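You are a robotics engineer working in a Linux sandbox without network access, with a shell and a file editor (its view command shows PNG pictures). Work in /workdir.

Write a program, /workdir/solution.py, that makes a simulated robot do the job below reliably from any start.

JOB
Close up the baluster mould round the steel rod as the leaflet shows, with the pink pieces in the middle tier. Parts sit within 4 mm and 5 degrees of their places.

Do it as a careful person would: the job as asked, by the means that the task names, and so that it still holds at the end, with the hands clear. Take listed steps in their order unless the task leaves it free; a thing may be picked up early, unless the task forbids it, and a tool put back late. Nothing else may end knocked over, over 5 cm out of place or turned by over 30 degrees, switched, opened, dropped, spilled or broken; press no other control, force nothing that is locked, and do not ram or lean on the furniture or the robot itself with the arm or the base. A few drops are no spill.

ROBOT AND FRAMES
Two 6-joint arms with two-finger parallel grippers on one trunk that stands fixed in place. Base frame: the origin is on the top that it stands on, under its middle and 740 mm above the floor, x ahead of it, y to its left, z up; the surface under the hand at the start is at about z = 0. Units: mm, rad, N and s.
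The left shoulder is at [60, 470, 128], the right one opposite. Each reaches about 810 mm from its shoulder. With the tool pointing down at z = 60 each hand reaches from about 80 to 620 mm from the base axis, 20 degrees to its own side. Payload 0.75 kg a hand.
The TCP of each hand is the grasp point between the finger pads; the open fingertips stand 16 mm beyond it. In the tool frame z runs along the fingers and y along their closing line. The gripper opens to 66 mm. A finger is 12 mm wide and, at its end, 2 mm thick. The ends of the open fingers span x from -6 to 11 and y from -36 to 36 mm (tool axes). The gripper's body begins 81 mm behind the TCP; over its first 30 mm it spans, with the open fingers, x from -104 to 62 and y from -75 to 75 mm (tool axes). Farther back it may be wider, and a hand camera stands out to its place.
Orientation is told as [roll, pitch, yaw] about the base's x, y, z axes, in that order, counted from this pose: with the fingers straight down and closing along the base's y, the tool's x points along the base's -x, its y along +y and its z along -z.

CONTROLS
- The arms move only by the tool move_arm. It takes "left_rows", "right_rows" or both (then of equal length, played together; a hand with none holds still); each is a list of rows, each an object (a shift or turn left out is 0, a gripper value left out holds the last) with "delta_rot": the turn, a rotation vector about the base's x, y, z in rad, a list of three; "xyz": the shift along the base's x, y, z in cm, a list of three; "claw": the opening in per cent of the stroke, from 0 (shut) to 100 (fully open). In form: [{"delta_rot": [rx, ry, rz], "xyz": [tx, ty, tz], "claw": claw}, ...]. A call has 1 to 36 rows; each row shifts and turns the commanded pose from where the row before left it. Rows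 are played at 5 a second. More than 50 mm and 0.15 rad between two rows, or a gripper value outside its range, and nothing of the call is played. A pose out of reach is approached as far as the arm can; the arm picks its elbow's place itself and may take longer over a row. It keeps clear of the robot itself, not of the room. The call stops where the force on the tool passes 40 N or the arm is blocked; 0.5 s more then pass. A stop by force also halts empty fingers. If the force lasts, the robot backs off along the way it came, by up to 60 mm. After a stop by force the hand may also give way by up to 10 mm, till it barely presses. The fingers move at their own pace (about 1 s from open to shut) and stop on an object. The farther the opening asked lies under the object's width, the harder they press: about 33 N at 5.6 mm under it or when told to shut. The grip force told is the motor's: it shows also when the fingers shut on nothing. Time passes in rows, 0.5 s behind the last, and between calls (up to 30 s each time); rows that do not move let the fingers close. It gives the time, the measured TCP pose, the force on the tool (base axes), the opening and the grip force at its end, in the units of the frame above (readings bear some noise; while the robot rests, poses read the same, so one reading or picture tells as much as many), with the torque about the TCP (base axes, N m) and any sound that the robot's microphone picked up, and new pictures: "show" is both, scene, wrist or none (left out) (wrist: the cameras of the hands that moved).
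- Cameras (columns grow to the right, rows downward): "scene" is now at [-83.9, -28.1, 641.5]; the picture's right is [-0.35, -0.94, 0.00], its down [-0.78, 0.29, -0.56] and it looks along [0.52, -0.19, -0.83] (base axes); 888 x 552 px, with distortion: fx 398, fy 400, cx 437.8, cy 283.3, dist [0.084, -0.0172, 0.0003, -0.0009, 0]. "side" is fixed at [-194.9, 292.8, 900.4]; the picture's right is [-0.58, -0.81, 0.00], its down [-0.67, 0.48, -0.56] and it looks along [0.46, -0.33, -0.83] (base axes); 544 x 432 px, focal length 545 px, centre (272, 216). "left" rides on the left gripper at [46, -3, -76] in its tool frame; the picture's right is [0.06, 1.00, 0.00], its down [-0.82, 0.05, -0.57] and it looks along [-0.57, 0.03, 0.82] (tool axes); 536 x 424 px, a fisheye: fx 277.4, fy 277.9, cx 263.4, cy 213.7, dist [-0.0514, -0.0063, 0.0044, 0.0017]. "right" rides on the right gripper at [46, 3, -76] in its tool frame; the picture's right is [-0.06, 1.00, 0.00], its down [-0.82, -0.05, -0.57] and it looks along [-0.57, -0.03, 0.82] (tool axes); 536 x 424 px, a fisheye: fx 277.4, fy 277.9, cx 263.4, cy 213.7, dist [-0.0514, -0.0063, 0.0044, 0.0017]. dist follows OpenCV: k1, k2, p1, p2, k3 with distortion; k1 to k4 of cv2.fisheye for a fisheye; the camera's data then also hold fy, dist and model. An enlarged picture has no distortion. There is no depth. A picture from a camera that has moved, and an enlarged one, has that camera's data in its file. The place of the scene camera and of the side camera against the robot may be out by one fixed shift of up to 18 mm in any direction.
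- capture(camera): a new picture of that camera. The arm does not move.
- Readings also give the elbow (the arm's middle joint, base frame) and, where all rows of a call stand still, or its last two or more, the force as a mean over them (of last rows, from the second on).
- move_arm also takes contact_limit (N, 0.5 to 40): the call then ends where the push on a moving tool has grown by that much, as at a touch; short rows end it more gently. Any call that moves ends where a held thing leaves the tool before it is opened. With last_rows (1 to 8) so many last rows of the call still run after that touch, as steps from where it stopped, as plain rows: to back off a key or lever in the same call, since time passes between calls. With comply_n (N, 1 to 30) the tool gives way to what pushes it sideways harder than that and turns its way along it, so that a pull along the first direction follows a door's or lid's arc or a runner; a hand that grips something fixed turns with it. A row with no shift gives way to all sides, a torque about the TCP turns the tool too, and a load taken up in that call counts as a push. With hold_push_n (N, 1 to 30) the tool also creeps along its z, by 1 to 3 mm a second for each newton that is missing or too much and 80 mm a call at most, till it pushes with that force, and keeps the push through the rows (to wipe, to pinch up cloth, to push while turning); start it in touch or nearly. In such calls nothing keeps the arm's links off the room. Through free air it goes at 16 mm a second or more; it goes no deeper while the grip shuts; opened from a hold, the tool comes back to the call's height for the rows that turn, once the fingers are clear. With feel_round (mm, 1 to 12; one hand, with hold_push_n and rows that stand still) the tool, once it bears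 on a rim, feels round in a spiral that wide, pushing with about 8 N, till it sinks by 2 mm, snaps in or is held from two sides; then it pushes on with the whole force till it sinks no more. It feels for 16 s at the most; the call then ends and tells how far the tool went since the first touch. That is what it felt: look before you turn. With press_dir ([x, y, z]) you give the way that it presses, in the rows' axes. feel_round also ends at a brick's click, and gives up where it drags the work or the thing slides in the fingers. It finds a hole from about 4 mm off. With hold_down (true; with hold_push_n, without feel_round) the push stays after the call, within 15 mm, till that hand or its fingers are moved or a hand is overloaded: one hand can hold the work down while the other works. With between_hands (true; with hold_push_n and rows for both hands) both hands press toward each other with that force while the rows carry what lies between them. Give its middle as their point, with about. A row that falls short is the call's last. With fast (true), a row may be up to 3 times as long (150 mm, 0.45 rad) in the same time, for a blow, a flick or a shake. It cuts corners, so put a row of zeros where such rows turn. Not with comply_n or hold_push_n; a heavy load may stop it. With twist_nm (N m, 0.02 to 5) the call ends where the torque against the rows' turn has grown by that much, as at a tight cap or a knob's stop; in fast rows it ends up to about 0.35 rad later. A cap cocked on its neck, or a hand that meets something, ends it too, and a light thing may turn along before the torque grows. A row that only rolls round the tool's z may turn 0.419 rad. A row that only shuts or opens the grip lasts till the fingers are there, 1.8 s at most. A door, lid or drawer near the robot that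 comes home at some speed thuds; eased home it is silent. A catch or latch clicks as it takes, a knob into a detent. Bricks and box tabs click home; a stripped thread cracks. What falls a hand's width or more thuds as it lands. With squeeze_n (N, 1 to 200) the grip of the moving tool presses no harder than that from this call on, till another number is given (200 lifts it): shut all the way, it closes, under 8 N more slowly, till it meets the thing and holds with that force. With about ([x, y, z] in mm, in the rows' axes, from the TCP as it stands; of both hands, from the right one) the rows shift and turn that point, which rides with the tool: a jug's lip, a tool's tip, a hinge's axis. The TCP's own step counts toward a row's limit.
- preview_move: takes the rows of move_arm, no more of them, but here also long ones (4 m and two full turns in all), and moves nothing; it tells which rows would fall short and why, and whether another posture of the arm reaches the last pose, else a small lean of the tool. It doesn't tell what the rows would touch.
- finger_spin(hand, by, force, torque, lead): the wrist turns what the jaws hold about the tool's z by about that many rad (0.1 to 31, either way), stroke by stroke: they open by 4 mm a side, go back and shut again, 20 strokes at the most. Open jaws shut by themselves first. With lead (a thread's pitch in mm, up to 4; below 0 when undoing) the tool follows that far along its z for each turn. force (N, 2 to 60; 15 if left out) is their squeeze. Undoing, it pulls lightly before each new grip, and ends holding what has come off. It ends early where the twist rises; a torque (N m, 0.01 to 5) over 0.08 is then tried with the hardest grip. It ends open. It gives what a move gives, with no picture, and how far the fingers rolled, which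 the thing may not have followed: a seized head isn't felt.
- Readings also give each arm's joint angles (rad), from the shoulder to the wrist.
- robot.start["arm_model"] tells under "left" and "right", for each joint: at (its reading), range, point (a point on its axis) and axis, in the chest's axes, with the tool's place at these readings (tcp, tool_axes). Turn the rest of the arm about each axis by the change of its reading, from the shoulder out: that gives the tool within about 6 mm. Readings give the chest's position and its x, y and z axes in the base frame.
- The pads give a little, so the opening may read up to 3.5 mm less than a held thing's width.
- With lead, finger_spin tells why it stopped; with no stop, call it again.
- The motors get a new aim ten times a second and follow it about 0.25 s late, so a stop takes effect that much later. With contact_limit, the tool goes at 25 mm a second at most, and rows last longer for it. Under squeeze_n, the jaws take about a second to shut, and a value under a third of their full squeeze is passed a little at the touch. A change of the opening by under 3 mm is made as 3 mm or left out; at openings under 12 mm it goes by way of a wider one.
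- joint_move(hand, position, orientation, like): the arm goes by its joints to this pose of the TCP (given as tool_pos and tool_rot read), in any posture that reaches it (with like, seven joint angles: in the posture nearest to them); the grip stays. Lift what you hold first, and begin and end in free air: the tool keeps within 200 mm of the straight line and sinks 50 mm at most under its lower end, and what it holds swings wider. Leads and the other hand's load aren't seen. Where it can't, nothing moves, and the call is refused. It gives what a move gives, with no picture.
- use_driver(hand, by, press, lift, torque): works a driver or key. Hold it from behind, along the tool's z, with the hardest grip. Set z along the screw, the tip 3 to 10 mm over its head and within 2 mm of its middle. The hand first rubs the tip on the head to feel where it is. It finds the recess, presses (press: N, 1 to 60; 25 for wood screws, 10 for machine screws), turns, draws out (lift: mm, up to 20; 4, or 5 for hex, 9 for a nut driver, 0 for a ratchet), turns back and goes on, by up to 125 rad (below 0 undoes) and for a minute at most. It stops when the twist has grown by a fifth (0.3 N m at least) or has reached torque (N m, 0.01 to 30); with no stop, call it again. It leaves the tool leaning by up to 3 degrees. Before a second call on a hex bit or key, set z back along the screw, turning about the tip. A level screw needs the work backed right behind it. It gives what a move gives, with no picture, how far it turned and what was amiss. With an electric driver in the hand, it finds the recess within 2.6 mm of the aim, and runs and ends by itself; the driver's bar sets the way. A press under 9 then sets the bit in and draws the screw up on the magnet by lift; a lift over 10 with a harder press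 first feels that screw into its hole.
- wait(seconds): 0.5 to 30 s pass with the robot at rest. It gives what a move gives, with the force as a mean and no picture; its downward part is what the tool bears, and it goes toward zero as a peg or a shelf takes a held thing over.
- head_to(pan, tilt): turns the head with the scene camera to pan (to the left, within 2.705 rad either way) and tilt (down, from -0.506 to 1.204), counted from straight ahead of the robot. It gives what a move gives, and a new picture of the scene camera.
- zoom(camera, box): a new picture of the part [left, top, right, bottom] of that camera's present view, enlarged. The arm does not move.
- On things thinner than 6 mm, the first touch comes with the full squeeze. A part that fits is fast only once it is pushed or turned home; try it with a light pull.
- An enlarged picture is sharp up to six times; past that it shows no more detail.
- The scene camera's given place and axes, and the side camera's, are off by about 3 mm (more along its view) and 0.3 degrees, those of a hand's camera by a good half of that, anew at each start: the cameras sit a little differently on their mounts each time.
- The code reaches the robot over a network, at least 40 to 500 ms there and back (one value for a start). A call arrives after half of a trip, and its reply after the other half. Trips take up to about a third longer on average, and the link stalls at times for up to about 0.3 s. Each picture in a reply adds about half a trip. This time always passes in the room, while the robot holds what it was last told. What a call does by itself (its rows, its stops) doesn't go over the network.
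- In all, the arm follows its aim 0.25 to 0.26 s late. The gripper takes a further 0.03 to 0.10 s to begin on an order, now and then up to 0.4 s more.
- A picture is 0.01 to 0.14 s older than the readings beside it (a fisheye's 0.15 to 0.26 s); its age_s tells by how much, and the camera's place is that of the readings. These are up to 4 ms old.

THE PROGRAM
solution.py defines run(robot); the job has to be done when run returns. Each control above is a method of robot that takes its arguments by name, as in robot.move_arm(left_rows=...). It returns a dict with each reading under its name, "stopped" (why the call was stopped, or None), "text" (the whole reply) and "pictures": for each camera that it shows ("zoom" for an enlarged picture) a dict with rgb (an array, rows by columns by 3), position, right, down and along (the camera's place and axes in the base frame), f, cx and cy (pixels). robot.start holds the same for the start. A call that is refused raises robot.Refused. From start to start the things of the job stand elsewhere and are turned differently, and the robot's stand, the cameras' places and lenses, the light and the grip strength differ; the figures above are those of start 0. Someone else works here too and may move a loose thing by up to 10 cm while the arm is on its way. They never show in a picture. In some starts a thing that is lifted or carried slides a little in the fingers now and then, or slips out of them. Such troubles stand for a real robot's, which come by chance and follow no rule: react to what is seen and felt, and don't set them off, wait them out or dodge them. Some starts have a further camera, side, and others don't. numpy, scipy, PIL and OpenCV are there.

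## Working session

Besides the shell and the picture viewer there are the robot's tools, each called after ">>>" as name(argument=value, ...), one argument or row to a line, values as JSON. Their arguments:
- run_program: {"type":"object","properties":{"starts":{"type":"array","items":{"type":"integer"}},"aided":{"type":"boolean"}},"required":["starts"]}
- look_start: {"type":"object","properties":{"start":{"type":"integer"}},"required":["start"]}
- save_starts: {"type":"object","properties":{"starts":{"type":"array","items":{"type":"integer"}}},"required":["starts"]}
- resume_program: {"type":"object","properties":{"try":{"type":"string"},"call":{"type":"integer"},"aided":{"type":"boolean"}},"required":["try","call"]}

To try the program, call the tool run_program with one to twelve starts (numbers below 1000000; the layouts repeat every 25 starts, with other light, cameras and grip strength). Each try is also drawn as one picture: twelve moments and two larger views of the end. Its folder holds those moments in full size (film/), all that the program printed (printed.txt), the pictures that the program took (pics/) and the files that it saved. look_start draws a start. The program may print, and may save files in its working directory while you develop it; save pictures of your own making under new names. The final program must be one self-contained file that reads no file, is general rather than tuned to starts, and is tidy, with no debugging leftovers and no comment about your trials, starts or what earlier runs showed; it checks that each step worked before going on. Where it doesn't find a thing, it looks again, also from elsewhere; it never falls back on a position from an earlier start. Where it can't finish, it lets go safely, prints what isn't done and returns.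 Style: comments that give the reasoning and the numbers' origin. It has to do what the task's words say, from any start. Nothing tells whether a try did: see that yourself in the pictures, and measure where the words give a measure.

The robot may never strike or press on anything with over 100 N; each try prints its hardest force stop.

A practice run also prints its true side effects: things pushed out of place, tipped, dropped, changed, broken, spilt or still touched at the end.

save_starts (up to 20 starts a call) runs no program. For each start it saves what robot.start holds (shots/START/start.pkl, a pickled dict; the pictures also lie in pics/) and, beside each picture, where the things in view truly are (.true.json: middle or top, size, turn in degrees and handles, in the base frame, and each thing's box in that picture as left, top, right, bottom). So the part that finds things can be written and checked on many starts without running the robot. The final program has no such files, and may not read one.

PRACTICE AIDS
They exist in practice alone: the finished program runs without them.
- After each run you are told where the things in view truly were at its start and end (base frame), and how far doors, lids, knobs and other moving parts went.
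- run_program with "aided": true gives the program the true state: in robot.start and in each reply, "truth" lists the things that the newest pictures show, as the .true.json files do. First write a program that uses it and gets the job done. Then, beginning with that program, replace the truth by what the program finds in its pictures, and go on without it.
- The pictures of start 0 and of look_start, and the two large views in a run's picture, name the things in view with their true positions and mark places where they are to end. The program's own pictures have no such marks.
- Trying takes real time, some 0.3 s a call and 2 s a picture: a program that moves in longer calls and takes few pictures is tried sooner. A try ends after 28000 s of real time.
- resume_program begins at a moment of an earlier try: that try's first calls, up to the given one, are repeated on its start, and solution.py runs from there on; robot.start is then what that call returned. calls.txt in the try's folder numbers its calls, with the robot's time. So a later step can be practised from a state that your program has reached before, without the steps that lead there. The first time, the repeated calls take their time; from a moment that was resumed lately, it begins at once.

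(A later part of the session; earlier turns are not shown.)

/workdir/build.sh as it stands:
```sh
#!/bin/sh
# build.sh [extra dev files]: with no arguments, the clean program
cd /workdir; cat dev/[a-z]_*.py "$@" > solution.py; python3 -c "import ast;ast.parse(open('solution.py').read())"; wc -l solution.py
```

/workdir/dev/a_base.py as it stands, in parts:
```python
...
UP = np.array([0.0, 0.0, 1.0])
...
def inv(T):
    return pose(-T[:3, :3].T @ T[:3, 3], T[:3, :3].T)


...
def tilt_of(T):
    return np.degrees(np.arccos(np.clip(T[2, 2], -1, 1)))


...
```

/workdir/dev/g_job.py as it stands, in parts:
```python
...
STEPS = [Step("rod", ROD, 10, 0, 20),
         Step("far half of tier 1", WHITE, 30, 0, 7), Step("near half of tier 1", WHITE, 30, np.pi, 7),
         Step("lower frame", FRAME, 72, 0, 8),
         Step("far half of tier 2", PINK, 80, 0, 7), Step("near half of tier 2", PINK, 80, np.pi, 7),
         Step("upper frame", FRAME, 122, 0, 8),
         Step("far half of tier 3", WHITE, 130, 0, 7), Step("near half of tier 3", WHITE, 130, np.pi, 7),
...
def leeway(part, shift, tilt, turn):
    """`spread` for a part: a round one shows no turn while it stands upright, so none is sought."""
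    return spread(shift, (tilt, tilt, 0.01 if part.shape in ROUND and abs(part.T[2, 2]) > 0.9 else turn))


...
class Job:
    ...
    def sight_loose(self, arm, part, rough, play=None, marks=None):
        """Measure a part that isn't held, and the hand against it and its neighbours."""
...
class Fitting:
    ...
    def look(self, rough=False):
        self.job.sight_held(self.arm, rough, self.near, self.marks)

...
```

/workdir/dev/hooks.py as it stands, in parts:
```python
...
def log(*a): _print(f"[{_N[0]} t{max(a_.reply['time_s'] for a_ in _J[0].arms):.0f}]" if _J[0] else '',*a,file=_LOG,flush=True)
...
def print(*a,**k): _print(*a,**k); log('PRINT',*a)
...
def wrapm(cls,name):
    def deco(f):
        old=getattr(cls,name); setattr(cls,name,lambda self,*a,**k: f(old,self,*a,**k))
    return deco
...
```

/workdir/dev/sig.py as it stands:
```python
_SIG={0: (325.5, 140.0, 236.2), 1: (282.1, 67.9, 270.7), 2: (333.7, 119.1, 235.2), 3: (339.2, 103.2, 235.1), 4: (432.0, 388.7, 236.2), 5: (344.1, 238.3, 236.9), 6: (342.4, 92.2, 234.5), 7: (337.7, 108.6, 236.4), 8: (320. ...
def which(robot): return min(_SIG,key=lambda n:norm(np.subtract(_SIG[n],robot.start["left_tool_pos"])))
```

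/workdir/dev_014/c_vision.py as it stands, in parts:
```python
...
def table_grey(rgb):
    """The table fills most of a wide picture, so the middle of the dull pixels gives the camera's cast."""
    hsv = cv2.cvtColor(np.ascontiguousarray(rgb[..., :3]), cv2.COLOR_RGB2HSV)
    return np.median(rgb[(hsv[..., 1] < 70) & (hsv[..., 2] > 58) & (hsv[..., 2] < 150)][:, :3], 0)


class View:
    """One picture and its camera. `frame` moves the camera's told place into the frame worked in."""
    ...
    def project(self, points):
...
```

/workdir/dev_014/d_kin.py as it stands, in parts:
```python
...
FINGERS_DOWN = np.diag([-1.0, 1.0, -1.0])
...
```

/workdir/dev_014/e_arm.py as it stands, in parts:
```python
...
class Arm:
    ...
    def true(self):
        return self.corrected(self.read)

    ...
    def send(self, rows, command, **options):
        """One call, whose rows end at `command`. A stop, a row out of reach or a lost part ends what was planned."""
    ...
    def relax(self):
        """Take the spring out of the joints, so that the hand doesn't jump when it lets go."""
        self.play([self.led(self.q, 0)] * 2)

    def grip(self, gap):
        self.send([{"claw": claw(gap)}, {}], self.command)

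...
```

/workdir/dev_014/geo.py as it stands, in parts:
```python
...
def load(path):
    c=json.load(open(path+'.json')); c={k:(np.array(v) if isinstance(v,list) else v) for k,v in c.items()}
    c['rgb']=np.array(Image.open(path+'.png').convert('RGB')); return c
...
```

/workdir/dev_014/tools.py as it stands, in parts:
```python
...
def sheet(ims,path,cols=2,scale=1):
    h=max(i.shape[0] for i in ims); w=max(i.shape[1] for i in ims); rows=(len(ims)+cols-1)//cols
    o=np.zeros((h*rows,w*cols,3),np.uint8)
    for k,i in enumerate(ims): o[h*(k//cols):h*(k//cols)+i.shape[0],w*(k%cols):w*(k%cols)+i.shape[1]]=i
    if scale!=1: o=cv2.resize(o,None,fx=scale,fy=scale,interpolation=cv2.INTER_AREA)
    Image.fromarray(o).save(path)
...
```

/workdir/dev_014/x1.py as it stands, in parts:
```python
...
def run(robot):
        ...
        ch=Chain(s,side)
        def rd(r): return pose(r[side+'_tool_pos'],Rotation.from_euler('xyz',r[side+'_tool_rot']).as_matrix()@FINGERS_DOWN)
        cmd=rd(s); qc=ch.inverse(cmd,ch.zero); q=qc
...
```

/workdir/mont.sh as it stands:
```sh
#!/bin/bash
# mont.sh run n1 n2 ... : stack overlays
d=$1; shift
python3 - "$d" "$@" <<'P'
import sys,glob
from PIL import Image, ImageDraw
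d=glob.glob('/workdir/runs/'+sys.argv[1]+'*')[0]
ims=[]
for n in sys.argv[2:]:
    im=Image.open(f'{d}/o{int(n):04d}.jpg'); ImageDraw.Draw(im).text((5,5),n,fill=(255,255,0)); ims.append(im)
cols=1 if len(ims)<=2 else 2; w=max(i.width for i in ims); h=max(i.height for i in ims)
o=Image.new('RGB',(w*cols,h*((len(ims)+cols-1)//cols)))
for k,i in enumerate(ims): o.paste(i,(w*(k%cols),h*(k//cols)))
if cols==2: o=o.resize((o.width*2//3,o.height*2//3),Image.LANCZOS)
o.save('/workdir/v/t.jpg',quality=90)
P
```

View /workdir/runs/016_start4/film/11_645s.png

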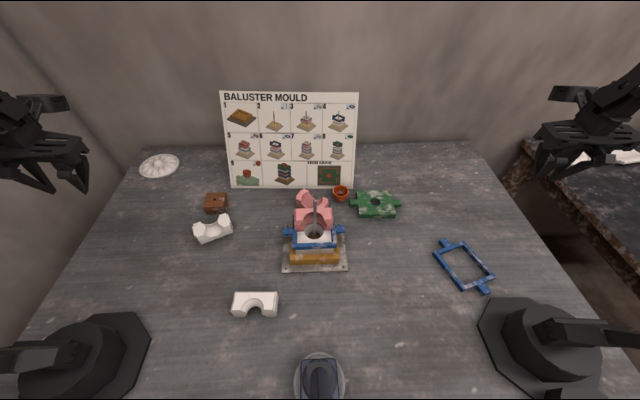

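```bash
cd /workdir && cat > /tmp/a.py <<'EOF'
exec(open('/workdir/dev/idlib.txt').read())
import re
ims=[]
for s in (1,6):
    fs=sorted(glob.glob(f'/workdir/runs/016_start{s}/pics/*_scene.png')); v=View(load(fs[1][:-4]),grey=table_grey(load(fs[1][:-4])['rgb'])); print(fs[1])
    c={1:(459,-22,4),6:(488,-145,4)}[s]; p=v.project(np.array(c,float)).astype(int)
    ims.append(cv2.resize(v.rgb[p[1]-60:p[1]+60,p[0]-90:p[0]+90],None,fx=3,fy=3,interpolation=cv2.INTER_CUBIC))
sheet(ims,'/workdir/v/t.png')
for d in sorted(glob.glob('/workdir/runs/01[1246]_start*')):
    L=open(d+'/log.txt').read().split('\n'); k=[i for i,l in enumerate(L) if 'PLACED rod' in l]
    if not k: continue
    k=k[0]; num=lambda s:[float(x) for x in re.findall(r'-?\d+\.\d*',s)]
    g=[l for l in L[:k] if ' grip ' in l][-1]; call=int(g[1:].split()[0]); R={r[0]:r for r in recs(d+'/rec.pkl')}
    side='left' if 'left_rows' in R[call][2] else 'right'; rep=R[call][3]; before=R[call-1][3]
    Y=(Rotation.from_euler('xyz',rep[side+'_tool_rot']).as_matrix()@FINGERS_DOWN)[:,1]; X=np.cross(Y,UP)
    off=num([l for l in L[:k] if 'OFF' in l][-1].split('OFF')[1]); r=num(L[k].split('rod')[1]); lean=np.array([r[4],-r[3],0]); l0=np.array([off[4],-off[3],0])
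    print(d[-11:],'held z',off[2],'lean y,x',(l0@Y).round(1),(l0@X).round(1),'-> rest',(lean@Y).round(1),(lean@X).round(1),'world',lean[:2],'jump',np.subtract(rep[side+'_tool_pos'],before[side+'_tool_pos']).round(1))
EOF
python3 /tmp/a.py
```

```text
/workdir/runs/016_start1/pics/005_scene.png
/workdir/runs/016_start6/pics/005_scene.png
/011_start1 held z -0.0 lean y,x 0.1 -0.8 -> rest 0.7 -2.3 world [1.8 1.6] jump [-0.4  0.3  0.4]
011_start10 held z -4.8 lean y,x 1.6 1.1 -> rest 1.7 1.0 world [ 0.9 -1.8] jump [-0.2  0.   0.4]
/011_start4 held z -0.1 lean y,x 0.9 0.4 -> rest 1.2 0.8 world [ 0.6 -1.3] jump [ 0.3 -0.3  0.1]
/011_start8 held z 1.6 lean y,x 0.7 0.4 -> rest -0.2 0.5 world [-0.5 -0.1] jump [-0.1 -0.2  0.2]
/012_start0 held z 0.2 lean y,x 1.2 0.8 -> rest 1.9 0.7 world [ 1.1 -1.7] jump [ 0.   0.2 -0.3]
012_start11 held z -0.4 lean y,x 1.1 -0.5 -> rest 0.9 0.4 world [ 0.1 -1. ] jump [ 0.8 -0.6  0. ]
012_start12 held z -0.6 lean y,x 0.7 -0.7 -> rest -0.3 0.6 world [-0.7 -0.1] jump [0.  0.  0.1]
/012_start2 held z 2.1 lean y,x 0.3 0.4 -> rest 1.0 1.0 world [ 0.4 -1.4] jump [0.  0.1 0. ]
/012_start3 held z 1.4 lean y,x 0.3 0.3 -> rest -0.1 0.4 world [-0.3 -0.3] jump [-1.2 -0.4  0.4]
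/012_start5 held z -0.0 lean y,x 1.2 -0.2 -> rest 1.3 -0.4 world [ 1.3 -0.4] jump [ 0.2 -0.1  0.7]
/012_start6 held z 2.4 lean y,x 0.1 0.0 -> rest -1.1 -1.3 world [-0.2  1.7] jump [ 0.   0.3 -0.1]
/012_start7 held z 0.7 lean y,x 0.6 1.0 -> rest 1.4 1.2 world [ 0.6 -1.7] jump [-0.2 -0.1  0.1]
/012_start9 held z -0.1 lean y,x 1.1 1.3 -> rest 1.4 1.2 world [ 0.6 -1.7] jump [0.  0.  0.3]
/014_start0 held z 0.4 lean y,x 0.2 -0.1 -> rest -0.1 0.2 world [-0.2 -0.1] jump [ 0.5 -0.1  0.3]
014_start25 held z -0.2 lean y,x 0.2 0.5 -> rest -0.1 0.1 world [-0.1 -0. ] jump [0.  0.  0.3]
/014_start3 held z 1.3 lean y,x 0.1 -0.6 -> rest 1.3 -1.3 world [1.8 0.5] jump [ 0.6 -0.1 -1.4]
/014_start7 held z 2.5 lean y,x -0.5 0.1 -> rest -0.1 0.3 world [-0.2 -0.2] jump [-0.2 -0.2  0.2]
/016_start2 held z -0.5 lean y,x 0.2 -0.0 -> rest -2.8 -0.8 world [-2.   2.1] jump [0. 0. 0.]
/016_start4 held z 1.6 lean y,x 0.2 0.1 -> rest 1.9 0.4 world [ 1.5 -1.3] jump [0.1 0.  0.3]
```

View /workdir/v/t.png

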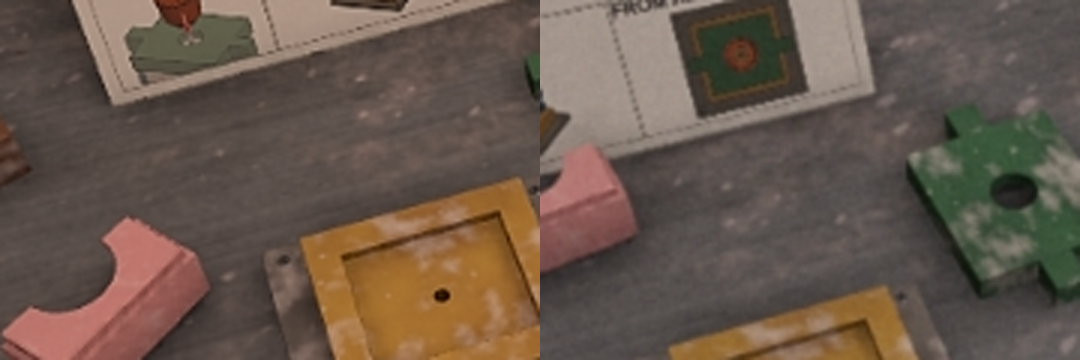

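```bash
cd /workdir && cat > /tmp/a.py <<'EOF'
exec(open('/workdir/dev/idlib.txt').read())
ims=[]
for s in (1,6):
    R,P=None,None
    fs=sorted(glob.glob(f'/workdir/runs/016_start{s}/pics/*_scene.png')); print([f[-13:-10] for f in fs])
    f=[f for f in fs if int(f[-13:-10])>36][0]; v=View(load(f[:-4]),grey=table_grey(load(f[:-4])['rgb']))
    c={1:(459,-22,4),6:(488,-145,4)}[s]; p=v.project(np.array(c,float)).astype(int)
    ims.append(cv2.resize(v.rgb[p[1]-60:p[1]+60,p[0]-90:p[0]+90],None,fx=3,fy=3,interpolation=cv2.INTER_CUBIC))
sheet(ims,'/workdir/v/t.png')
EOF
python3 /tmp/a.py
cat > dev/t3.py <<'EOF'


# ---- practice: ways of letting the rod go
@wrapm(Fitting,'set_upright')
def _(old,self):
    arm,job,part=self.arm,self.job,self.part; out=[]
    def lean():
        arm.load=None; job.sight_loose(arm,part,False,leeway(part,1.3,2,1.2),self.marks[:3]); return part.T[:3,2]@arm.true[:3,1]*57.3,tilt_of(part.T)
    for i in range(15):
        old(self); t0=tilt_of(part.T); z=part.T[2,3]-10; arm.relax(); arm.load=None; m=i%3; w=arm.opening
        if m==1:
            arm.send([{'claw':0},{},{}],arm.command,squeeze_n=2); o=arm.opening; arm.grip(w+20); arm.send([{}],arm.command,squeeze_n=200)
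        elif m==2:
            arm.grip(w+3.5); o=arm.opening; arm.send([{}]*5,arm.command); arm.grip(w+20)
        else: arm.grip(w+20); o=0
        a,t=lean(); s=f'm{m} z{z:.1f} o{o} {t0:.1f}->{t:.1f}({a:.1f})'
        if t>1.0:
            arm.grip(9.5); o=arm.opening; arm.send([{}]*4,arm.command); arm.grip(w+20); a,t=lean(); s+=f' cage{o} {t:.1f}({a:.1f})'
        out.append(s); log('REL',s)
        arm.grip(0); arm.load,arm.held,arm.width=part,inv(arm.true)@part.T,arm.opening; self.look()
    old(self); del STEPS[1:]
EOF
./build.sh dev/hooks.py dev/t3.py
```

```text
['000', '005', '007', '070', '072', '106', '140', '173', '207', '225', '227', '260', '292', '324', '356', '369', '382', '395', '408', '421']
['000', '005', '007', '069', '071', '105', '126', '139', '152', '165', '178', '191', '204']
1951 solution.py
```

View /workdir/v/t.png

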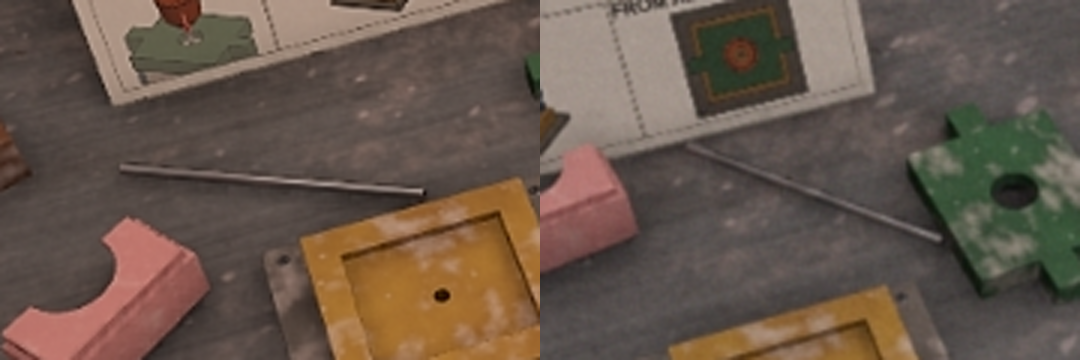

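>>> run_program(
  starts=[2,3,4],
)

```text
start 2: the program ran to its end; ended at 370 s after 258 calls; force stops 8, the hardest at 40 N; side effects: baluster rod is still touched; picture: runs/017_start2/film.png
truly, at the start (base frame, mm): steel rod middle [497.0, 216.0, 101.0], turned -53.0 degrees; white mould piece middle [135.0, 11.0, 25.0], turned -101.0 degrees; white mould piece middle [393.0, 199.0, 25.0], turned 95.0 degrees; blue frame middle [123.0, -159.0, 8.0], turned -65.0 degrees; pink mould piece middle [175.0, 170.0, 25.0], turned -121.0 degrees; pink mould piece middle [511.0, -27.0, 25.0], turned 83.0 degrees; blue frame middle [313.0, -425.0, 8.0], turned -143.0 degrees; white mould piece middle [272.0, 84.0, 25.0], turned -82.0 degrees; white mould piece middle [303.0, 260.0, 25.0], turned 95.0 degrees; green top plate middle [477.0, -232.0, 10.0], turned -97.0 degrees; pouring spout middle [602.0, -394.0, 19.0], turned -37.0 degrees; rod holder middle [497.0, 216.0, 18.0], turned -53.0 degrees; leaflet middle [660.0, -123.0, 133.0], turned -88.0 degrees
truly, at the end (base frame, mm): steel rod middle [392.0, 466.0, 288.0], turned 81.0 degrees; white mould piece middle [135.0, 11.0, 25.0], turned -101.0 degrees; white mould piece middle [393.0, 199.0, 25.0], turned 95.0 degrees; blue frame middle [123.0, -159.0, 8.0], turned -65.0 degrees; pink mould piece middle [175.0, 170.0, 25.0], turned -121.0 degrees; pink mould piece middle [511.0, -27.0, 25.0], turned 83.0 degrees; blue frame middle [313.0, -425.0, 8.0], turned -143.0 degrees; white mould piece middle [272.0, 84.0, 25.0], turned -82.0 degrees; white mould piece middle [303.0, 260.0, 25.0], turned 95.0 degrees; green top plate middle [477.0, -232.0, 10.0], turned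 -97.0 degrees; pouring spout middle [602.0, -394.0, 19.0], turned -37.0 degrees; rod holder middle [502.0, 213.0, 18.0], turned -53.0 degrees
setback: the rod isn't seen in the fingers
setback: stopped in row 10 (left hand): the force on the tool passed its limit at 40 N (the readings are from after the stop); the commanded pose is now the measured one
setback: stopped in row 10 (left hand): the force on the tool passed its limit at 40 N (the readings are from after the stop); the commanded pose is now the measured one
setback: stopped in row 8 (left hand): the force on the tool passed its limit at 40 N (the readings are from after the stop); the commanded pose is now the measured one
setback: stopped in row 7 (left hand): the force on the tool passed its limit at 40 N (the readings are from after the stop); the commanded pose is now the measured one
setback: stopped in row 6 (left hand): the force on the tool passed its limit at 40 N (the readings are from after the stop); the commanded pose is now the measured one
setback: stopped in row 6 (left hand): the force on the tool passed its limit at 40 N (the readings are from after the stop); the commanded pose is now the measured one
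setback: stopped in row 6 (left hand): the force on the tool passed its limit at 40 N (the readings are from after the stop); the commanded pose is now the measured one
not done: rod, far half of tier 1, near half of tier 1, lower frame, far half of tier 2, near half of tier 2, upper frame, far half of tier 3, near half of tier 3, top plate, spout
left 11 calls 258 real 663 cpu 60

start 3: the program ran to its end; ended at 252 s after 224 calls; force stops 0; side effects: none; picture: runs/017_start3/film.png
truly, at the start (base frame, mm): steel rod middle [508.0, 132.0, 101.0], turned -99.0 degrees; white mould piece middle [107.0, -35.0, 25.0], turned -117.0 degrees; white mould piece middle [404.0, 202.0, 25.0], turned 60.0 degrees; blue frame middle [128.0, -229.0, 8.0], turned -121.0 degrees; pink mould piece middle [113.0, 227.0, 25.0], turned -108.0 degrees; pink mould piece middle [352.0, 63.0, 25.0], turned 78.0 degrees; blue frame middle [371.0, -465.0, 8.0], turned -66.0 degrees; white mould piece middle [190.0, 89.0, 25.0], turned -105.0 degrees; white mould piece middle [309.0, 245.0, 25.0], turned 83.0 degrees; green top plate middle [459.0, -196.0, 10.0], turned -103.0 degrees; pouring spout middle [612.0, -468.0, 19.0], turned -38.0 degrees; rod holder middle [508.0, 132.0, 18.0], turned -99.0 degrees; leaflet middle [664.0, -128.0, 133.0], turned -87.0 degrees
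truly, at the end (base frame, mm): steel rod middle [320.0, -100.0, 105.0], turned -106.0 degrees; white mould piece middle [107.0, -35.0, 25.0], turned -117.0 degrees; white mould piece middle [404.0, 202.0, 25.0], turned 60.0 degrees; blue frame middle [128.0, -229.0, 8.0], turned -121.0 degrees; pink mould piece middle [113.0, 227.0, 25.0], turned -108.0 degrees; pink mould piece middle [352.0, 63.0, 25.0], turned 78.0 degrees; blue frame middle [371.0, -465.0, 8.0], turned -66.0 degrees; white mould piece middle [190.0, 89.0, 25.0], turned -105.0 degrees; white mould piece middle [309.0, 245.0, 25.0], turned 83.0 degrees; green top plate middle [459.0, -196.0, 10.0], turned -103.0 degrees; pouring spout middle [612.0, -468.0, 19.0], turned -38.0 degrees
the mould is closed
left 0 calls 224 real 425 cpu 26

start 4: the program ran to its end; ended at 545 s after 411 calls; force stops 0; side effects: none; picture: runs/017_start4/film.png
truly, at the start (base frame, mm): steel rod middle [482.0, 307.0, 101.0], turned -88.0 degrees; white mould piece middle [157.0, 144.0, 25.0], turned -93.0 degrees; white mould piece middle [413.0, 364.0, 25.0], turned 89.0 degrees; blue frame middle [275.0, -183.0, 8.0], turned -15.0 degrees; pink mould piece middle [234.0, 323.0, 25.0], turned -101.0 degrees; pink mould piece middle [467.0, 159.0, 25.0], turned 101.0 degrees; blue frame middle [249.0, -396.0, 8.0], turned -161.0 degrees; white mould piece middle [289.0, 187.0, 25.0], turned -78.0 degrees; white mould piece middle [322.0, 360.0, 25.0], turned 79.0 degrees; green top plate middle [466.0, -203.0, 10.0], turned -93.0 degrees; pouring spout middle [473.0, -2.0, 19.0], turned -168.0 degrees; rod holder middle [482.0, 307.0, 18.0], turned -88.0 degrees; drying plaster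 roundel middle [680.0, 550.0, 13.0], turned -90.0 degrees; leaflet middle [646.0, 63.0, 133.0], turned -93.0 degrees
truly, at the end (base frame, mm): steel rod middle [317.0, 2.0, 105.0], turned -84.0 degrees; white mould piece middle [157.0, 144.0, 25.0], turned -93.0 degrees; white mould piece middle [413.0, 364.0, 25.0], turned 89.0 degrees; blue frame middle [275.0, -183.0, 8.0], turned -15.0 degrees; pink mould piece middle [234.0, 323.0, 25.0], turned -101.0 degrees; pink mould piece middle [467.0, 159.0, 25.0], turned 101.0 degrees; blue frame middle [249.0, -396.0, 8.0], turned -161.0 degrees; white mould piece middle [289.0, 187.0, 25.0], turned -78.0 degrees; white mould piece middle [322.0, 360.0, 25.0], turned 79.0 degrees; green top plate middle [466.0, -203.0, 10.0], turned -93.0 degrees; pouring spout middle [473.0, -2.0, 19.0], turned -168.0 degrees; rod holder middle [481.0, 307.0, 18.0], turned -88.0 degrees
setback: stopped in row 3 (left hand): the held thing left the tool; the commanded pose is now the measured one
the mould is closed
left 0 calls 411 real 855 cpu 59
```

```bash
cd /workdir && for s in 2 3 4; do echo == $s; grep -h " REL " runs/017_start$s/log.txt | cut -d' ' -f4- | sort -s -k1,1; done
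```

```text
== 2
m0 z-0.5 o0 0.4->0.2(-0.4)
m0 z-0.4 o0 0.3->1.7(1.8) cage9.8 2.8(-2.6)
m1 z-0.4 o7.7 0.2->0.2(0.0)
m2 z-0.4 o10.9 0.3->0.2(0.0)
== 3
m0 z1.2 o0 0.6->0.5(-0.3)
m0 z1.2 o0 0.5->0.4(0.5)
m0 z1.2 o0 0.8->0.3(0.3)
m0 z0.9 o0 0.5->0.3(1.0)
m0 z-0.1 o0 0.8->0.6(1.3)
m1 z1.3 o7.5 0.5->1.5(-0.3) cage9.3 1.9(1.0)
m1 z1.3 o7.8 0.6->0.5(0.1)
m1 z1.1 o7.8 0.2->0.4(0.7)
m1 z0.5 o7.8 0.7->0.4(1.5)
m1 z0.0 o7.8 0.5->0.4(1.9)
m2 z-1.5 o10.8 0.5->0.4(0.4)
m2 z1.5 o9.9 0.5->2.0(2.4) cage9.6 0.4(0.0)
m2 z1.1 o9.9 0.7->0.4(0.8)
m2 z0.3 o9.9 0.6->0.3(1.6)
m2 z-0.6 o9.9 0.3->0.3(2.2)
== 4
m0 z0.7 o0 0.1->0.3(0.4)
m0 z13.6 o0 0.5->0.2(0.4)
m0 z22.2 o0 2.1->3.0(3.0) cage8.8 2.6(3.6)
m0 z-1.6 o0 0.4->0.0(2.2)
m0 z0.2 o0 0.7->0.1(-0.8)
m0 z-2.4 o0 0.2->1.9(-0.4) cage10.1 0.5(-2.5)
m0 z6.8 o0 0.6->0.0(-4.1)
m0 z0.2 o0 0.5->0.0(-5.5)
m0 z-1.3 o0 0.0->0.0(-5.0)
m1 z-0.1 o7.8 0.2->0.2(0.4)
m1 z1.1 o7.8 0.7->0.1(0.6)
m1 z11.7 o8.2 1.4->0.3(2.2)
m1 z-2.0 o7.8 0.4->0.2(-1.3)
m1 z3.0 o7.8 0.1->2.0(-0.5) cage9.4 2.4(-4.9)
m1 z7.1 o7.8 0.7->0.0(-4.5)
m1 z-1.3 o8.2 0.3->1.9(-2.2) cage10.3 0.0(-5.2)
m1 z-1.2 o8.4 0.0->0.6(-3.5)
m2 z-0.1 o10.1 0.4->0.3(0.3)
m2 z13.3 o10.1 0.7->1.6(2.8) cage10.1 0.9(0.7)
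m2 z-1.4 o9.9 0.7->0.1(1.8)
m2 z-1.0 o9.9 0.1->0.1(-2.0)
m2 z-0.6 o10.1 0.7->0.9(-2.6)
m2 z-0.7 o10.9 0.0->1.2(-5.9) cage9.9 1.3(-6.6)
m2 z-1.3 o10.3 0.0->0.0(-5.4)
m2 z-1.2 o10.3 0.0->1.1(-1.7) cage10.3 0.0(-4.5)
```

```bash
cd /workdir && sed -n '/cage9.8/,$p' runs/017_start2/log.txt | grep -v "cand\|STOCK" | sed 's/  */ /g' | cut -c1-210 | head -24; echo; grep -B7 -A8 "PRINT setback" runs/017_start4/log.txt | grep -v "cand\|STOCK" | sed 's/  */ /g' | cut -c1-200; n=$(grep -B1 "isn't seen" runs/017_start2/log.txt | head -1 | sed 's/\[\([0-9]*\).*/\1/'); ./mont.sh 017_start2 $n
```

```text
[95 t129] REL m0 z-0.4 o0 0.3->1.7(1.8) cage9.8 2.8(-2.6)
[96 t132] grip 6.9
[98 t133] see x7 1.4s m0.71 35/120 79/177 90/341 dh [-0.2 0.1 0. 0. -0.1 0. ] in[ 0.3 -1.6 -3.5 3.8 0.6 -0.6] OFF[ 1.5 -0.2 2.7][-1.5 -3.7 0.1]
[99 t136] move 1 [3.9 0.8]
[101 t137] see x7 1.3s m0.79 84/155 64/182 90/333 dh [-0.3 -0.2 -0. -0. -0. 0.1] in[ -0.9 1.3 -17.7 0.7 0.4 -0.1] OFF[-0. -0.1 19.1][ 1.1 2.1 -0.9]
[102 t140] move 1 [16. 1.]
[104 t141] see x7 1.5s m0.78 84/136 63/194 90/331 dh [ 0.5 0.1 -0. 0.1 -0. 0.1] in[ -0.8 1.5 -18. -0.8 1.8 -0.2] OFF[ 0.1 -0.1 16.9][1.1 0.9 0.6]
[105 t144] move 1 [16.5 1.6]
[107 t145] see x4 1.1s m0.65 87/133 19/187 90/329 dh [-0.1 0. -0.5 0.2 -0. 0.1] in[ -2.9 1.7 -16.9 -1.6 1.4 -0.1] OFF[-0.5 -1.1 15.5][-1. 1.5 0.6]
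[107 t145] PRINT setback: the rod isn't seen in the fingers
[108 t154] travel left miss [ 1.1 0.7 -4.4] q [0.0, -0.15, 1.58, 0.0, 1.71, 0.01]
[109 t154] there? rod holder False 0.36/180
[121 t154] PLACE rod
[122 t165] travel left miss [ 1.5 0.7 -10.7] q [-0.88, 1.03, 0.69, -0.9, 1.25, 1.43]
[124 t166] see x4 1.1s m0.77 82/154 63/204 88/276 dh [ 1. -1.5 0.2 0.3 0.7 -0.5] in[ -1.8 1.2 -19.1 -0.1 2.9 -0.6] OFF[ 3.4 2.2 48.3][ 1.8 -0.6 -0.3]
[127 t172] move 3 [11.9 1.1]
[129 t172] see x7 1.5s m0.64 86/153 23/204 86/287 dh [-0.4 1.1 -0.5 -0.2 -0.2 0.3] in[ -3.1 1.3 -23.3 -0.2 5.3 -0.3] OFF[-0.4 0.4 40.6][ 1. -2. -0.5]
[132 t179] move 3 [15.1 1.5]
[134 t180] see x7 1.4s m0.74 78/174 64/205 85/277 dh [-0.2 -0.1 -0.4 0.5 -0.3 0.2] in[ 0. 1.4 -25.4 -0.4 13.7 -0.2] OFF[-0.4 -0.2 40.8][ 6.5 -4.5 0.1]
[137 t187] move 3 [11.5 1. ]
[139 t188] see x7 1.4s m0.72 77/178 62/207 80/286 dh [ 1. -2. -2.6 0.9 0.5 -0.2] in[ -1.7 1.2 -30.2 -0.7 17.1 -0.4] OFF[ 2.3 0.9 38.9][ 3.1 -1.3 0.1]
[140 t191] move 1 [1.3 0.3]
[142 t192] see x7 1.5s m0.74 69/199 66/205 89/323 dh [-1. 3.3 -1. -0.4 -0.3 0.3] in[ 1.5 1.7 -35. -0.1 20.9 0.1] OFF[ 0.9 2.5 30.1][ 2.3 -3. -0.1]
[143 t199] wrig 1.5 aim [ 0. 0. 18.] got [ 1.2 1.2 15.1] [ 0.2 0.2 -0.2] F [ 5. -8. 14.]

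[163 t223] grip 6.9
[165 t224] see x1 0.1s m0.85 87/119 87/185 87/374 dh [ 0. -0. 0.1 -0. -0. 0.1] in[ 7. 1.3 -47.3 -2.4 17.7 1.2] OFF[ 0.1 -0.1 -1.6][ 0.1 0.4 -0.9]
[167 t228] grip 27.1
[169 t230] see x1 0.2s m0.86 87/144 88/194 89/369 dh [ 0. 0.1 -0.3 -0. 0.1 -0.1] REST[ 0.1 -0.1 -0.8][ 0. -0. -1.2]
[169 t230] REL m0 z-1.6 o0 0.4->0.0(2.2)
[170 t232] grip 6.9
[172 t233] see x1 0.1s m0.86 87/117 88/185 88/369 dh [-0.1 0.1 0.1 0. -0.1 0.1] in[ 7.4 1.5 -47.7 -3.3 17.6 1.2] OFF[-0.2 0. -1.5][ 0.3 0.7 -1.2]
[174 t237] PRINT setback: stopped in row 3 (left hand): the held thing left the tool; the commanded pose is now the measured one
[175 t240] move 1 [10.6 1.7]
[176 t247] travel left miss [3.7 2.2 7.1] q [-0.01, -0.14, 1.53, 0.03, 1.74, 0.01]
[190 t247] choose 1.0s
[190 t247] PICK rod right lean50d cost3.3 [317.4 -11.8 8.4] r[ 0.1 0.4 -31.4] entry (0, 0, 58)
[192 t265] travel right miss [-0.3 0.1 -1.9] q [0.66, 1.04, 0.6, 0.83, 1.81, -1.86]
[194 t266] see x11 1.6s m0.87 84/182 86/193 94/410 0/0 dh [ -1.8 -11.3 8.3 2.7 1. -2.7] off[ 47.4 -41.4 54.1 2.7 1.1 -2.6] moved[ 0.1 -0.3 -0. ]
[195 t270] move 1 [1.2 0.4]
```

View /workdir/v/t.jpg

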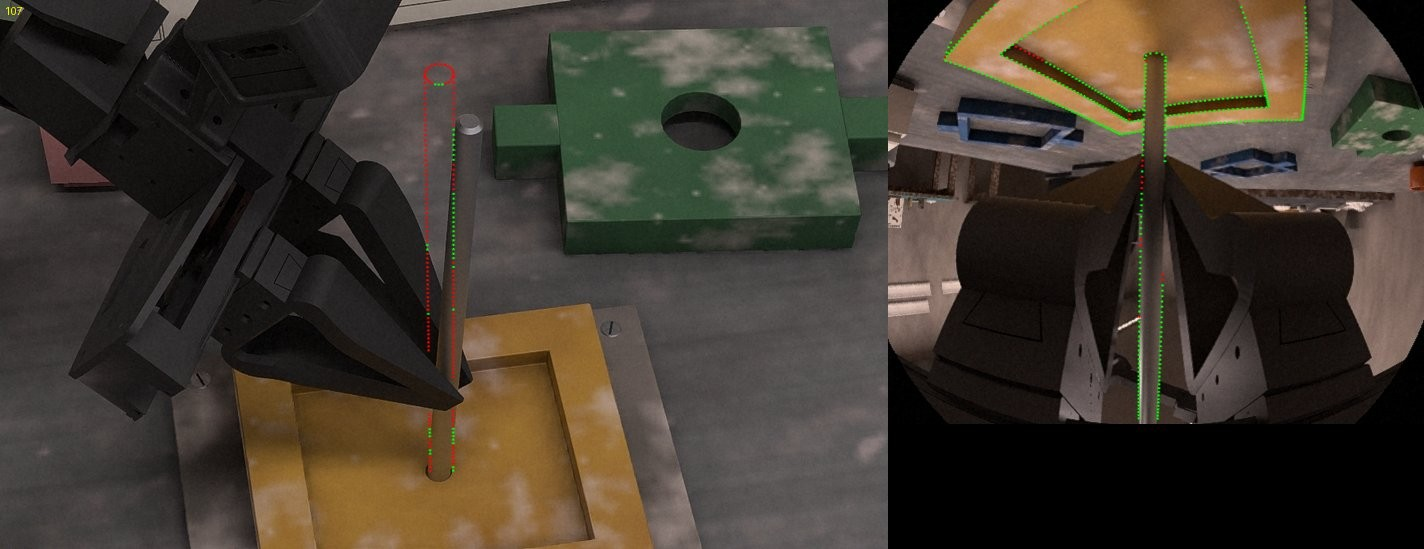

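```bash
cd /workdir && sed -n '/^\[143 /,$p' runs/017_start2/log.txt | grep -v "cand\|STOCK" | sed 's/  */ /g' | cut -c1-170 | sed -n '1,60p' | grep -v "wrig" | tail -36; echo; sed -n '/ REL m0 z0.7/,$p' runs/017_start4/log.txt | sed 's/  */ /g' | cut -c1-170 | grep -v "grip\|REST" | sed -n '6,20p'
```

```text
[146 t204] see x7 1.4s m0.76 78/152 78/171 80/84 dh [-3.3 -1.5 -2.9 2.7 -0. 0.5] in[ -0.2 1.6 -42.3 -0.3 28. 0.5] OFF[ 0.9 7.5 -3.3][ 9.2 -3.1 0. ]
[147 t209] PRINT setback: stopped in row 10 (left hand): the force on the tool passed its limit at 40 N (the readings are from after the stop); the commanded pose is now 
[148 t218] travel left miss [3.1 9.1 8.7] q [-0.0, -0.12, 1.52, 0.05, 1.77, 0.02]
[161 t229] travel left miss [ -0.9 3.7 -16.5] q [-0.11, 1.06, 1.04, -1.26, 1.74, 2.06]
[163 t230] see x5 0.8s m0.74 85/200 67/212 dh [ 7.3 3.6 13. 1. -1.7 -0.1] in[ 1.5 1.8 -45.6 -0.2 28.2 0.5]
[166 t235] see x5 0.9s m0.73 84/185 68/190 dh [-0.4 -2. -0.7 -0.6 -0.3 -0. ] in[ -2.2 1.4 -46.3 -0.6 30.7 0.4]
[167 t238] PRINT setback: stopped in row 10 (left hand): the force on the tool passed its limit at 40 N (the readings are from after the stop); the commanded pose is now 
[168 t247] travel left miss [6. 3.8 6.1] q [-0.0, -0.12, 1.52, 0.02, 1.75, 0.03]
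[181 t258] travel left miss [ 1.6 1.2 -10.1] q [-0.12, 1.09, 1.06, -1.32, 1.75, 2.1]
[183 t259] see x5 0.9s m0.75 84/201 73/210 dh [ 8.5 4.1 5.4 2.3 -3. -0.1] in[ 0.3 1.7 -42.5 -0.3 30.4 0.5]
[184 t262] PRINT setback: stopped in row 8 (left hand): the force on the tool passed its limit at 40 N (the readings are from after the stop); the commanded pose is now t
[186 t273] travel left miss [ 0. -0.7 6.6] q [-0.0, -0.15, 1.54, 0.0, 1.74, 0.02]
[199 t284] travel left miss [-0.8 -0.1 -7.3] q [-0.13, 1.08, 1.13, -1.36, 1.76, 2.1]
[201 t284] see x5 1.1s m0.73 84/201 68/210 dh [ 0.9 0.1 3.8 1. -0.6 -0. ] in[ -0.3 1.8 -39. -0.2 29.9 0.5]
[202 t288] PRINT setback: stopped in row 7 (left hand): the force on the tool passed its limit at 40 N (the readings are from after the stop); the commanded pose is now t
[203 t296] travel left miss [-1.6 0.1 7.4] q [0.0, -0.15, 1.54, -0.0, 1.75, 0.02]
[216 t307] travel left miss [-2.7 -1.8 -7.6] q [-0.13, 1.08, 1.14, -1.37, 1.77, 2.1]
[218 t307] see x3 0.7s m0.75 83/200 72/199 dh [ 2.9 1.4 1.7 0.8 -1.5 -0.1] in[ 0.2 1.8 -38.5 -0.1 29.6 0.5]
[219 t310] PRINT setback: stopped in row 6 (left hand): the force on the tool passed its limit at 40 N (the readings are from after the stop); the commanded pose is now t
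[220 t318] travel left miss [-0.6 0.3 6.8] q [-0.0, -0.15, 1.54, 0.01, 1.75, 0.01]
[233 t329] travel left miss [-1. -0.6 -8.5] q [-0.13, 1.09, 1.15, -1.39, 1.77, 2.1]
[235 t330] see x5 0.8s m0.73 82/200 70/198 dh [-0.6 -0. -2.5 -0.3 -0.3 -0. ] in[ 0.5 1.7 -42.7 -0.2 30.3 0.5]
[236 t333] PRINT setback: stopped in row 6 (left hand): the force on the tool passed its limit at 40 N (the readings are from after the stop); the commanded pose is now t
[237 t341] travel left miss [-1.3 0.7 6. ] q [0.0, -0.15, 1.55, 0.0, 1.75, 0.01]
[250 t352] travel left miss [-0.8 -0.8 -8.9] q [-0.13, 1.1, 1.14, -1.39, 1.77, 2.09]
[252 t352] see x5 0.7s m0.75 84/201 71/199 dh [-0.9 -0.8 -2.3 -0.5 -0.1 0. ] in[ 0.4 1.6 -45.9 -0.2 31. 0.4]
[253 t355] PRINT setback: stopped in row 6 (left hand): the force on the tool passed its limit at 40 N (the readings are from after the stop); the commanded pose is now t
[254 t358] travel left miss [ 1.3 -1.8 -3.1] q [-0.13, 1.1, 1.12, -1.39, 1.78, 2.1]
[256 t359] see x3 0.6s m0.72 82/200 67/206 dh [-1.4 0.1 1.3 -0.1 0.5 0. ] in[ -0.1 1.7 -44.7 -0.2 31. 0.4]
[258 t370] travel left miss [ 0. -0.5 8.9] q [0.0, -0.14, 1.53, -0.0, 1.75, 0.03]
[258 t370] PRINT not done: rod, far half of tier 1, near half of tier 1, lower frame, far half of tier 2, near half of tier 2, upper frame, far half of tier 3, near half 
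[258 t370] PRINT left 11 calls 258 real 663 cpu 60

[84 t115] see x7 1.2s m0.82 91/142 69/182 90/308 dh [-0. 0.1 0. -0.1 -0. 0. ] in[ 0.5 0.9 -10.8 -1.3 2. 0.6] OFF[-0. -0.2 13.6][ 0.3 0.4 -1.1]
[88 t120] REL m0 z13.6 o0 0.5->0.2(0.4)
[91 t124] see x7 1.2s m0.85 91/138 82/168 89/302 dh [-0.9 0.2 0.2 -0.1 -0.4 0.2] in[ 1.4 1.1 2.4 -1.6 2.1 1. ] OFF[-0.3 -0.1 1.1][ 0.6 0.4 -1.1]
[97 t132] REL m1 z1.1 o7.8 0.7->0.1(0.6)
[100 t135] see x7 1.3s m0.81 91/143 67/194 90/304 dh [-0.1 0.3 0.4 -0.1 -0.2 0.1] in[ 1.7 1. -8.1 -1.3 2. 1.1] OFF[-0. -0.2 13.3][ 0.4 0.5 -1.5]
[111 t150] REL m2 z13.3 o10.1 0.7->1.6(2.8) cage10.1 0.9(0.7)
[114 t155] see x7 1.6s m0.82 91/147 69/190 89/303 dh [ 0.9 -0.6 -0.1 0.2 0.4 -0.3] in[ 1.8 1.3 -9.9 -2.2 2.3 2.5] OFF[-0. -0.2 16.3][ 0.7 1. -2.9]
[115 t159] move 1 [15.6 1.3]
[117 t160] see x7 1.4s m0.81 88/149 72/199 89/303 dh [-0.6 -0.2 0.1 -0.1 0.1 -0. ] in[ 2.3 1.7 -10.5 -3.1 5.6 2.5] OFF[-0. -0.1 16.6][ 2. -0.9 0.3]
[118 t163] move 1 [15.8 2. ]
[120 t164] see x7 1.3s m0.80 87/164 67/215 89/297 dh [-0.1 -0.5 -0.2 0.2 0.4 -0.3] in[ 2.2 1.5 -17.3 -3.8 9.3 2.1] OFF[ 0.1 -0.4 22.4][ 2. -0.3 0.8]
[121 t168] move 1 [17.8 1.8]
[123 t169] see x7 1.5s m0.79 86/165 68/213 87/295 dh [-0.7 -0.2 -0.5 0.1 0.1 -0.2] in[ 1.9 1.5 -22. -5.1 12.6 1.9] OFF[ 0.1 -0.3 22.2][ 2. -0.3 0.8]
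[132 t184] REL m0 z22.2 o0 2.1->3.0(3.0) cage8.8 2.6(3.6)
[135 t187] see x7 1.5s m0.79 86/169 69/210 87/297 dh [ 0.9 -1.1 -0.2 0.3 0.4 -0.3] in[ 2.1 1.5 -22. -2.7 13.2 2.5] OFF[-0.6 -0.3 21.7][ 1.8 -2. 0.8]
```

```bash
cd /workdir; ls; cat build.sh; wc -l dev/*.py; ls runs | tail -20
```

```text
build.sh
dev
dev_011
dev_014
dev_old
mont.sh
pics
runs
shots
solution.py
start0
v
#!/bin/sh
# build.sh [extra dev files]: with no arguments, the clean program
cd /workdir; cat dev/[a-z]_*.py "$@" > solution.py; python3 -c "import ast;ast.parse(open('solution.py').read())"; wc -l solution.py
    81 dev/a_base.py
   222 dev/b_shapes.py
   368 dev/c_vision.py
    62 dev/d_kin.py
   209 dev/e_arm.py
   265 dev/f_plan.py
   575 dev/g_job.py
    13 dev/geo.py
   148 dev/hooks.py
    15 dev/layouts.py
    27 dev/m1.py
    13 dev/m2.py
    35 dev/m3.py
    18 dev/m4.py
    20 dev/m5.py
    10 dev/m6.py
    20 dev/m7.py
    23 dev/m8.py
    71 dev/m9.py
     3 dev/sig.py
    41 dev/t1.py
    18 dev/t2.py
    21 dev/t3.py
    23 dev/tools.py
    41 dev/x1.py
    56 dev/x2.py
    36 dev/x3.py
    12 dev/x4.py
  2446 total
012_start5
012_start6
012_start7
012_start9
013_start0
014_start0
014_start25
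014_start3
014_start7
015_start1
015_start2
015_start4
015_start5
016_start1
016_start2
016_start4
016_start6
017_start2
017_start3
017_start4
```

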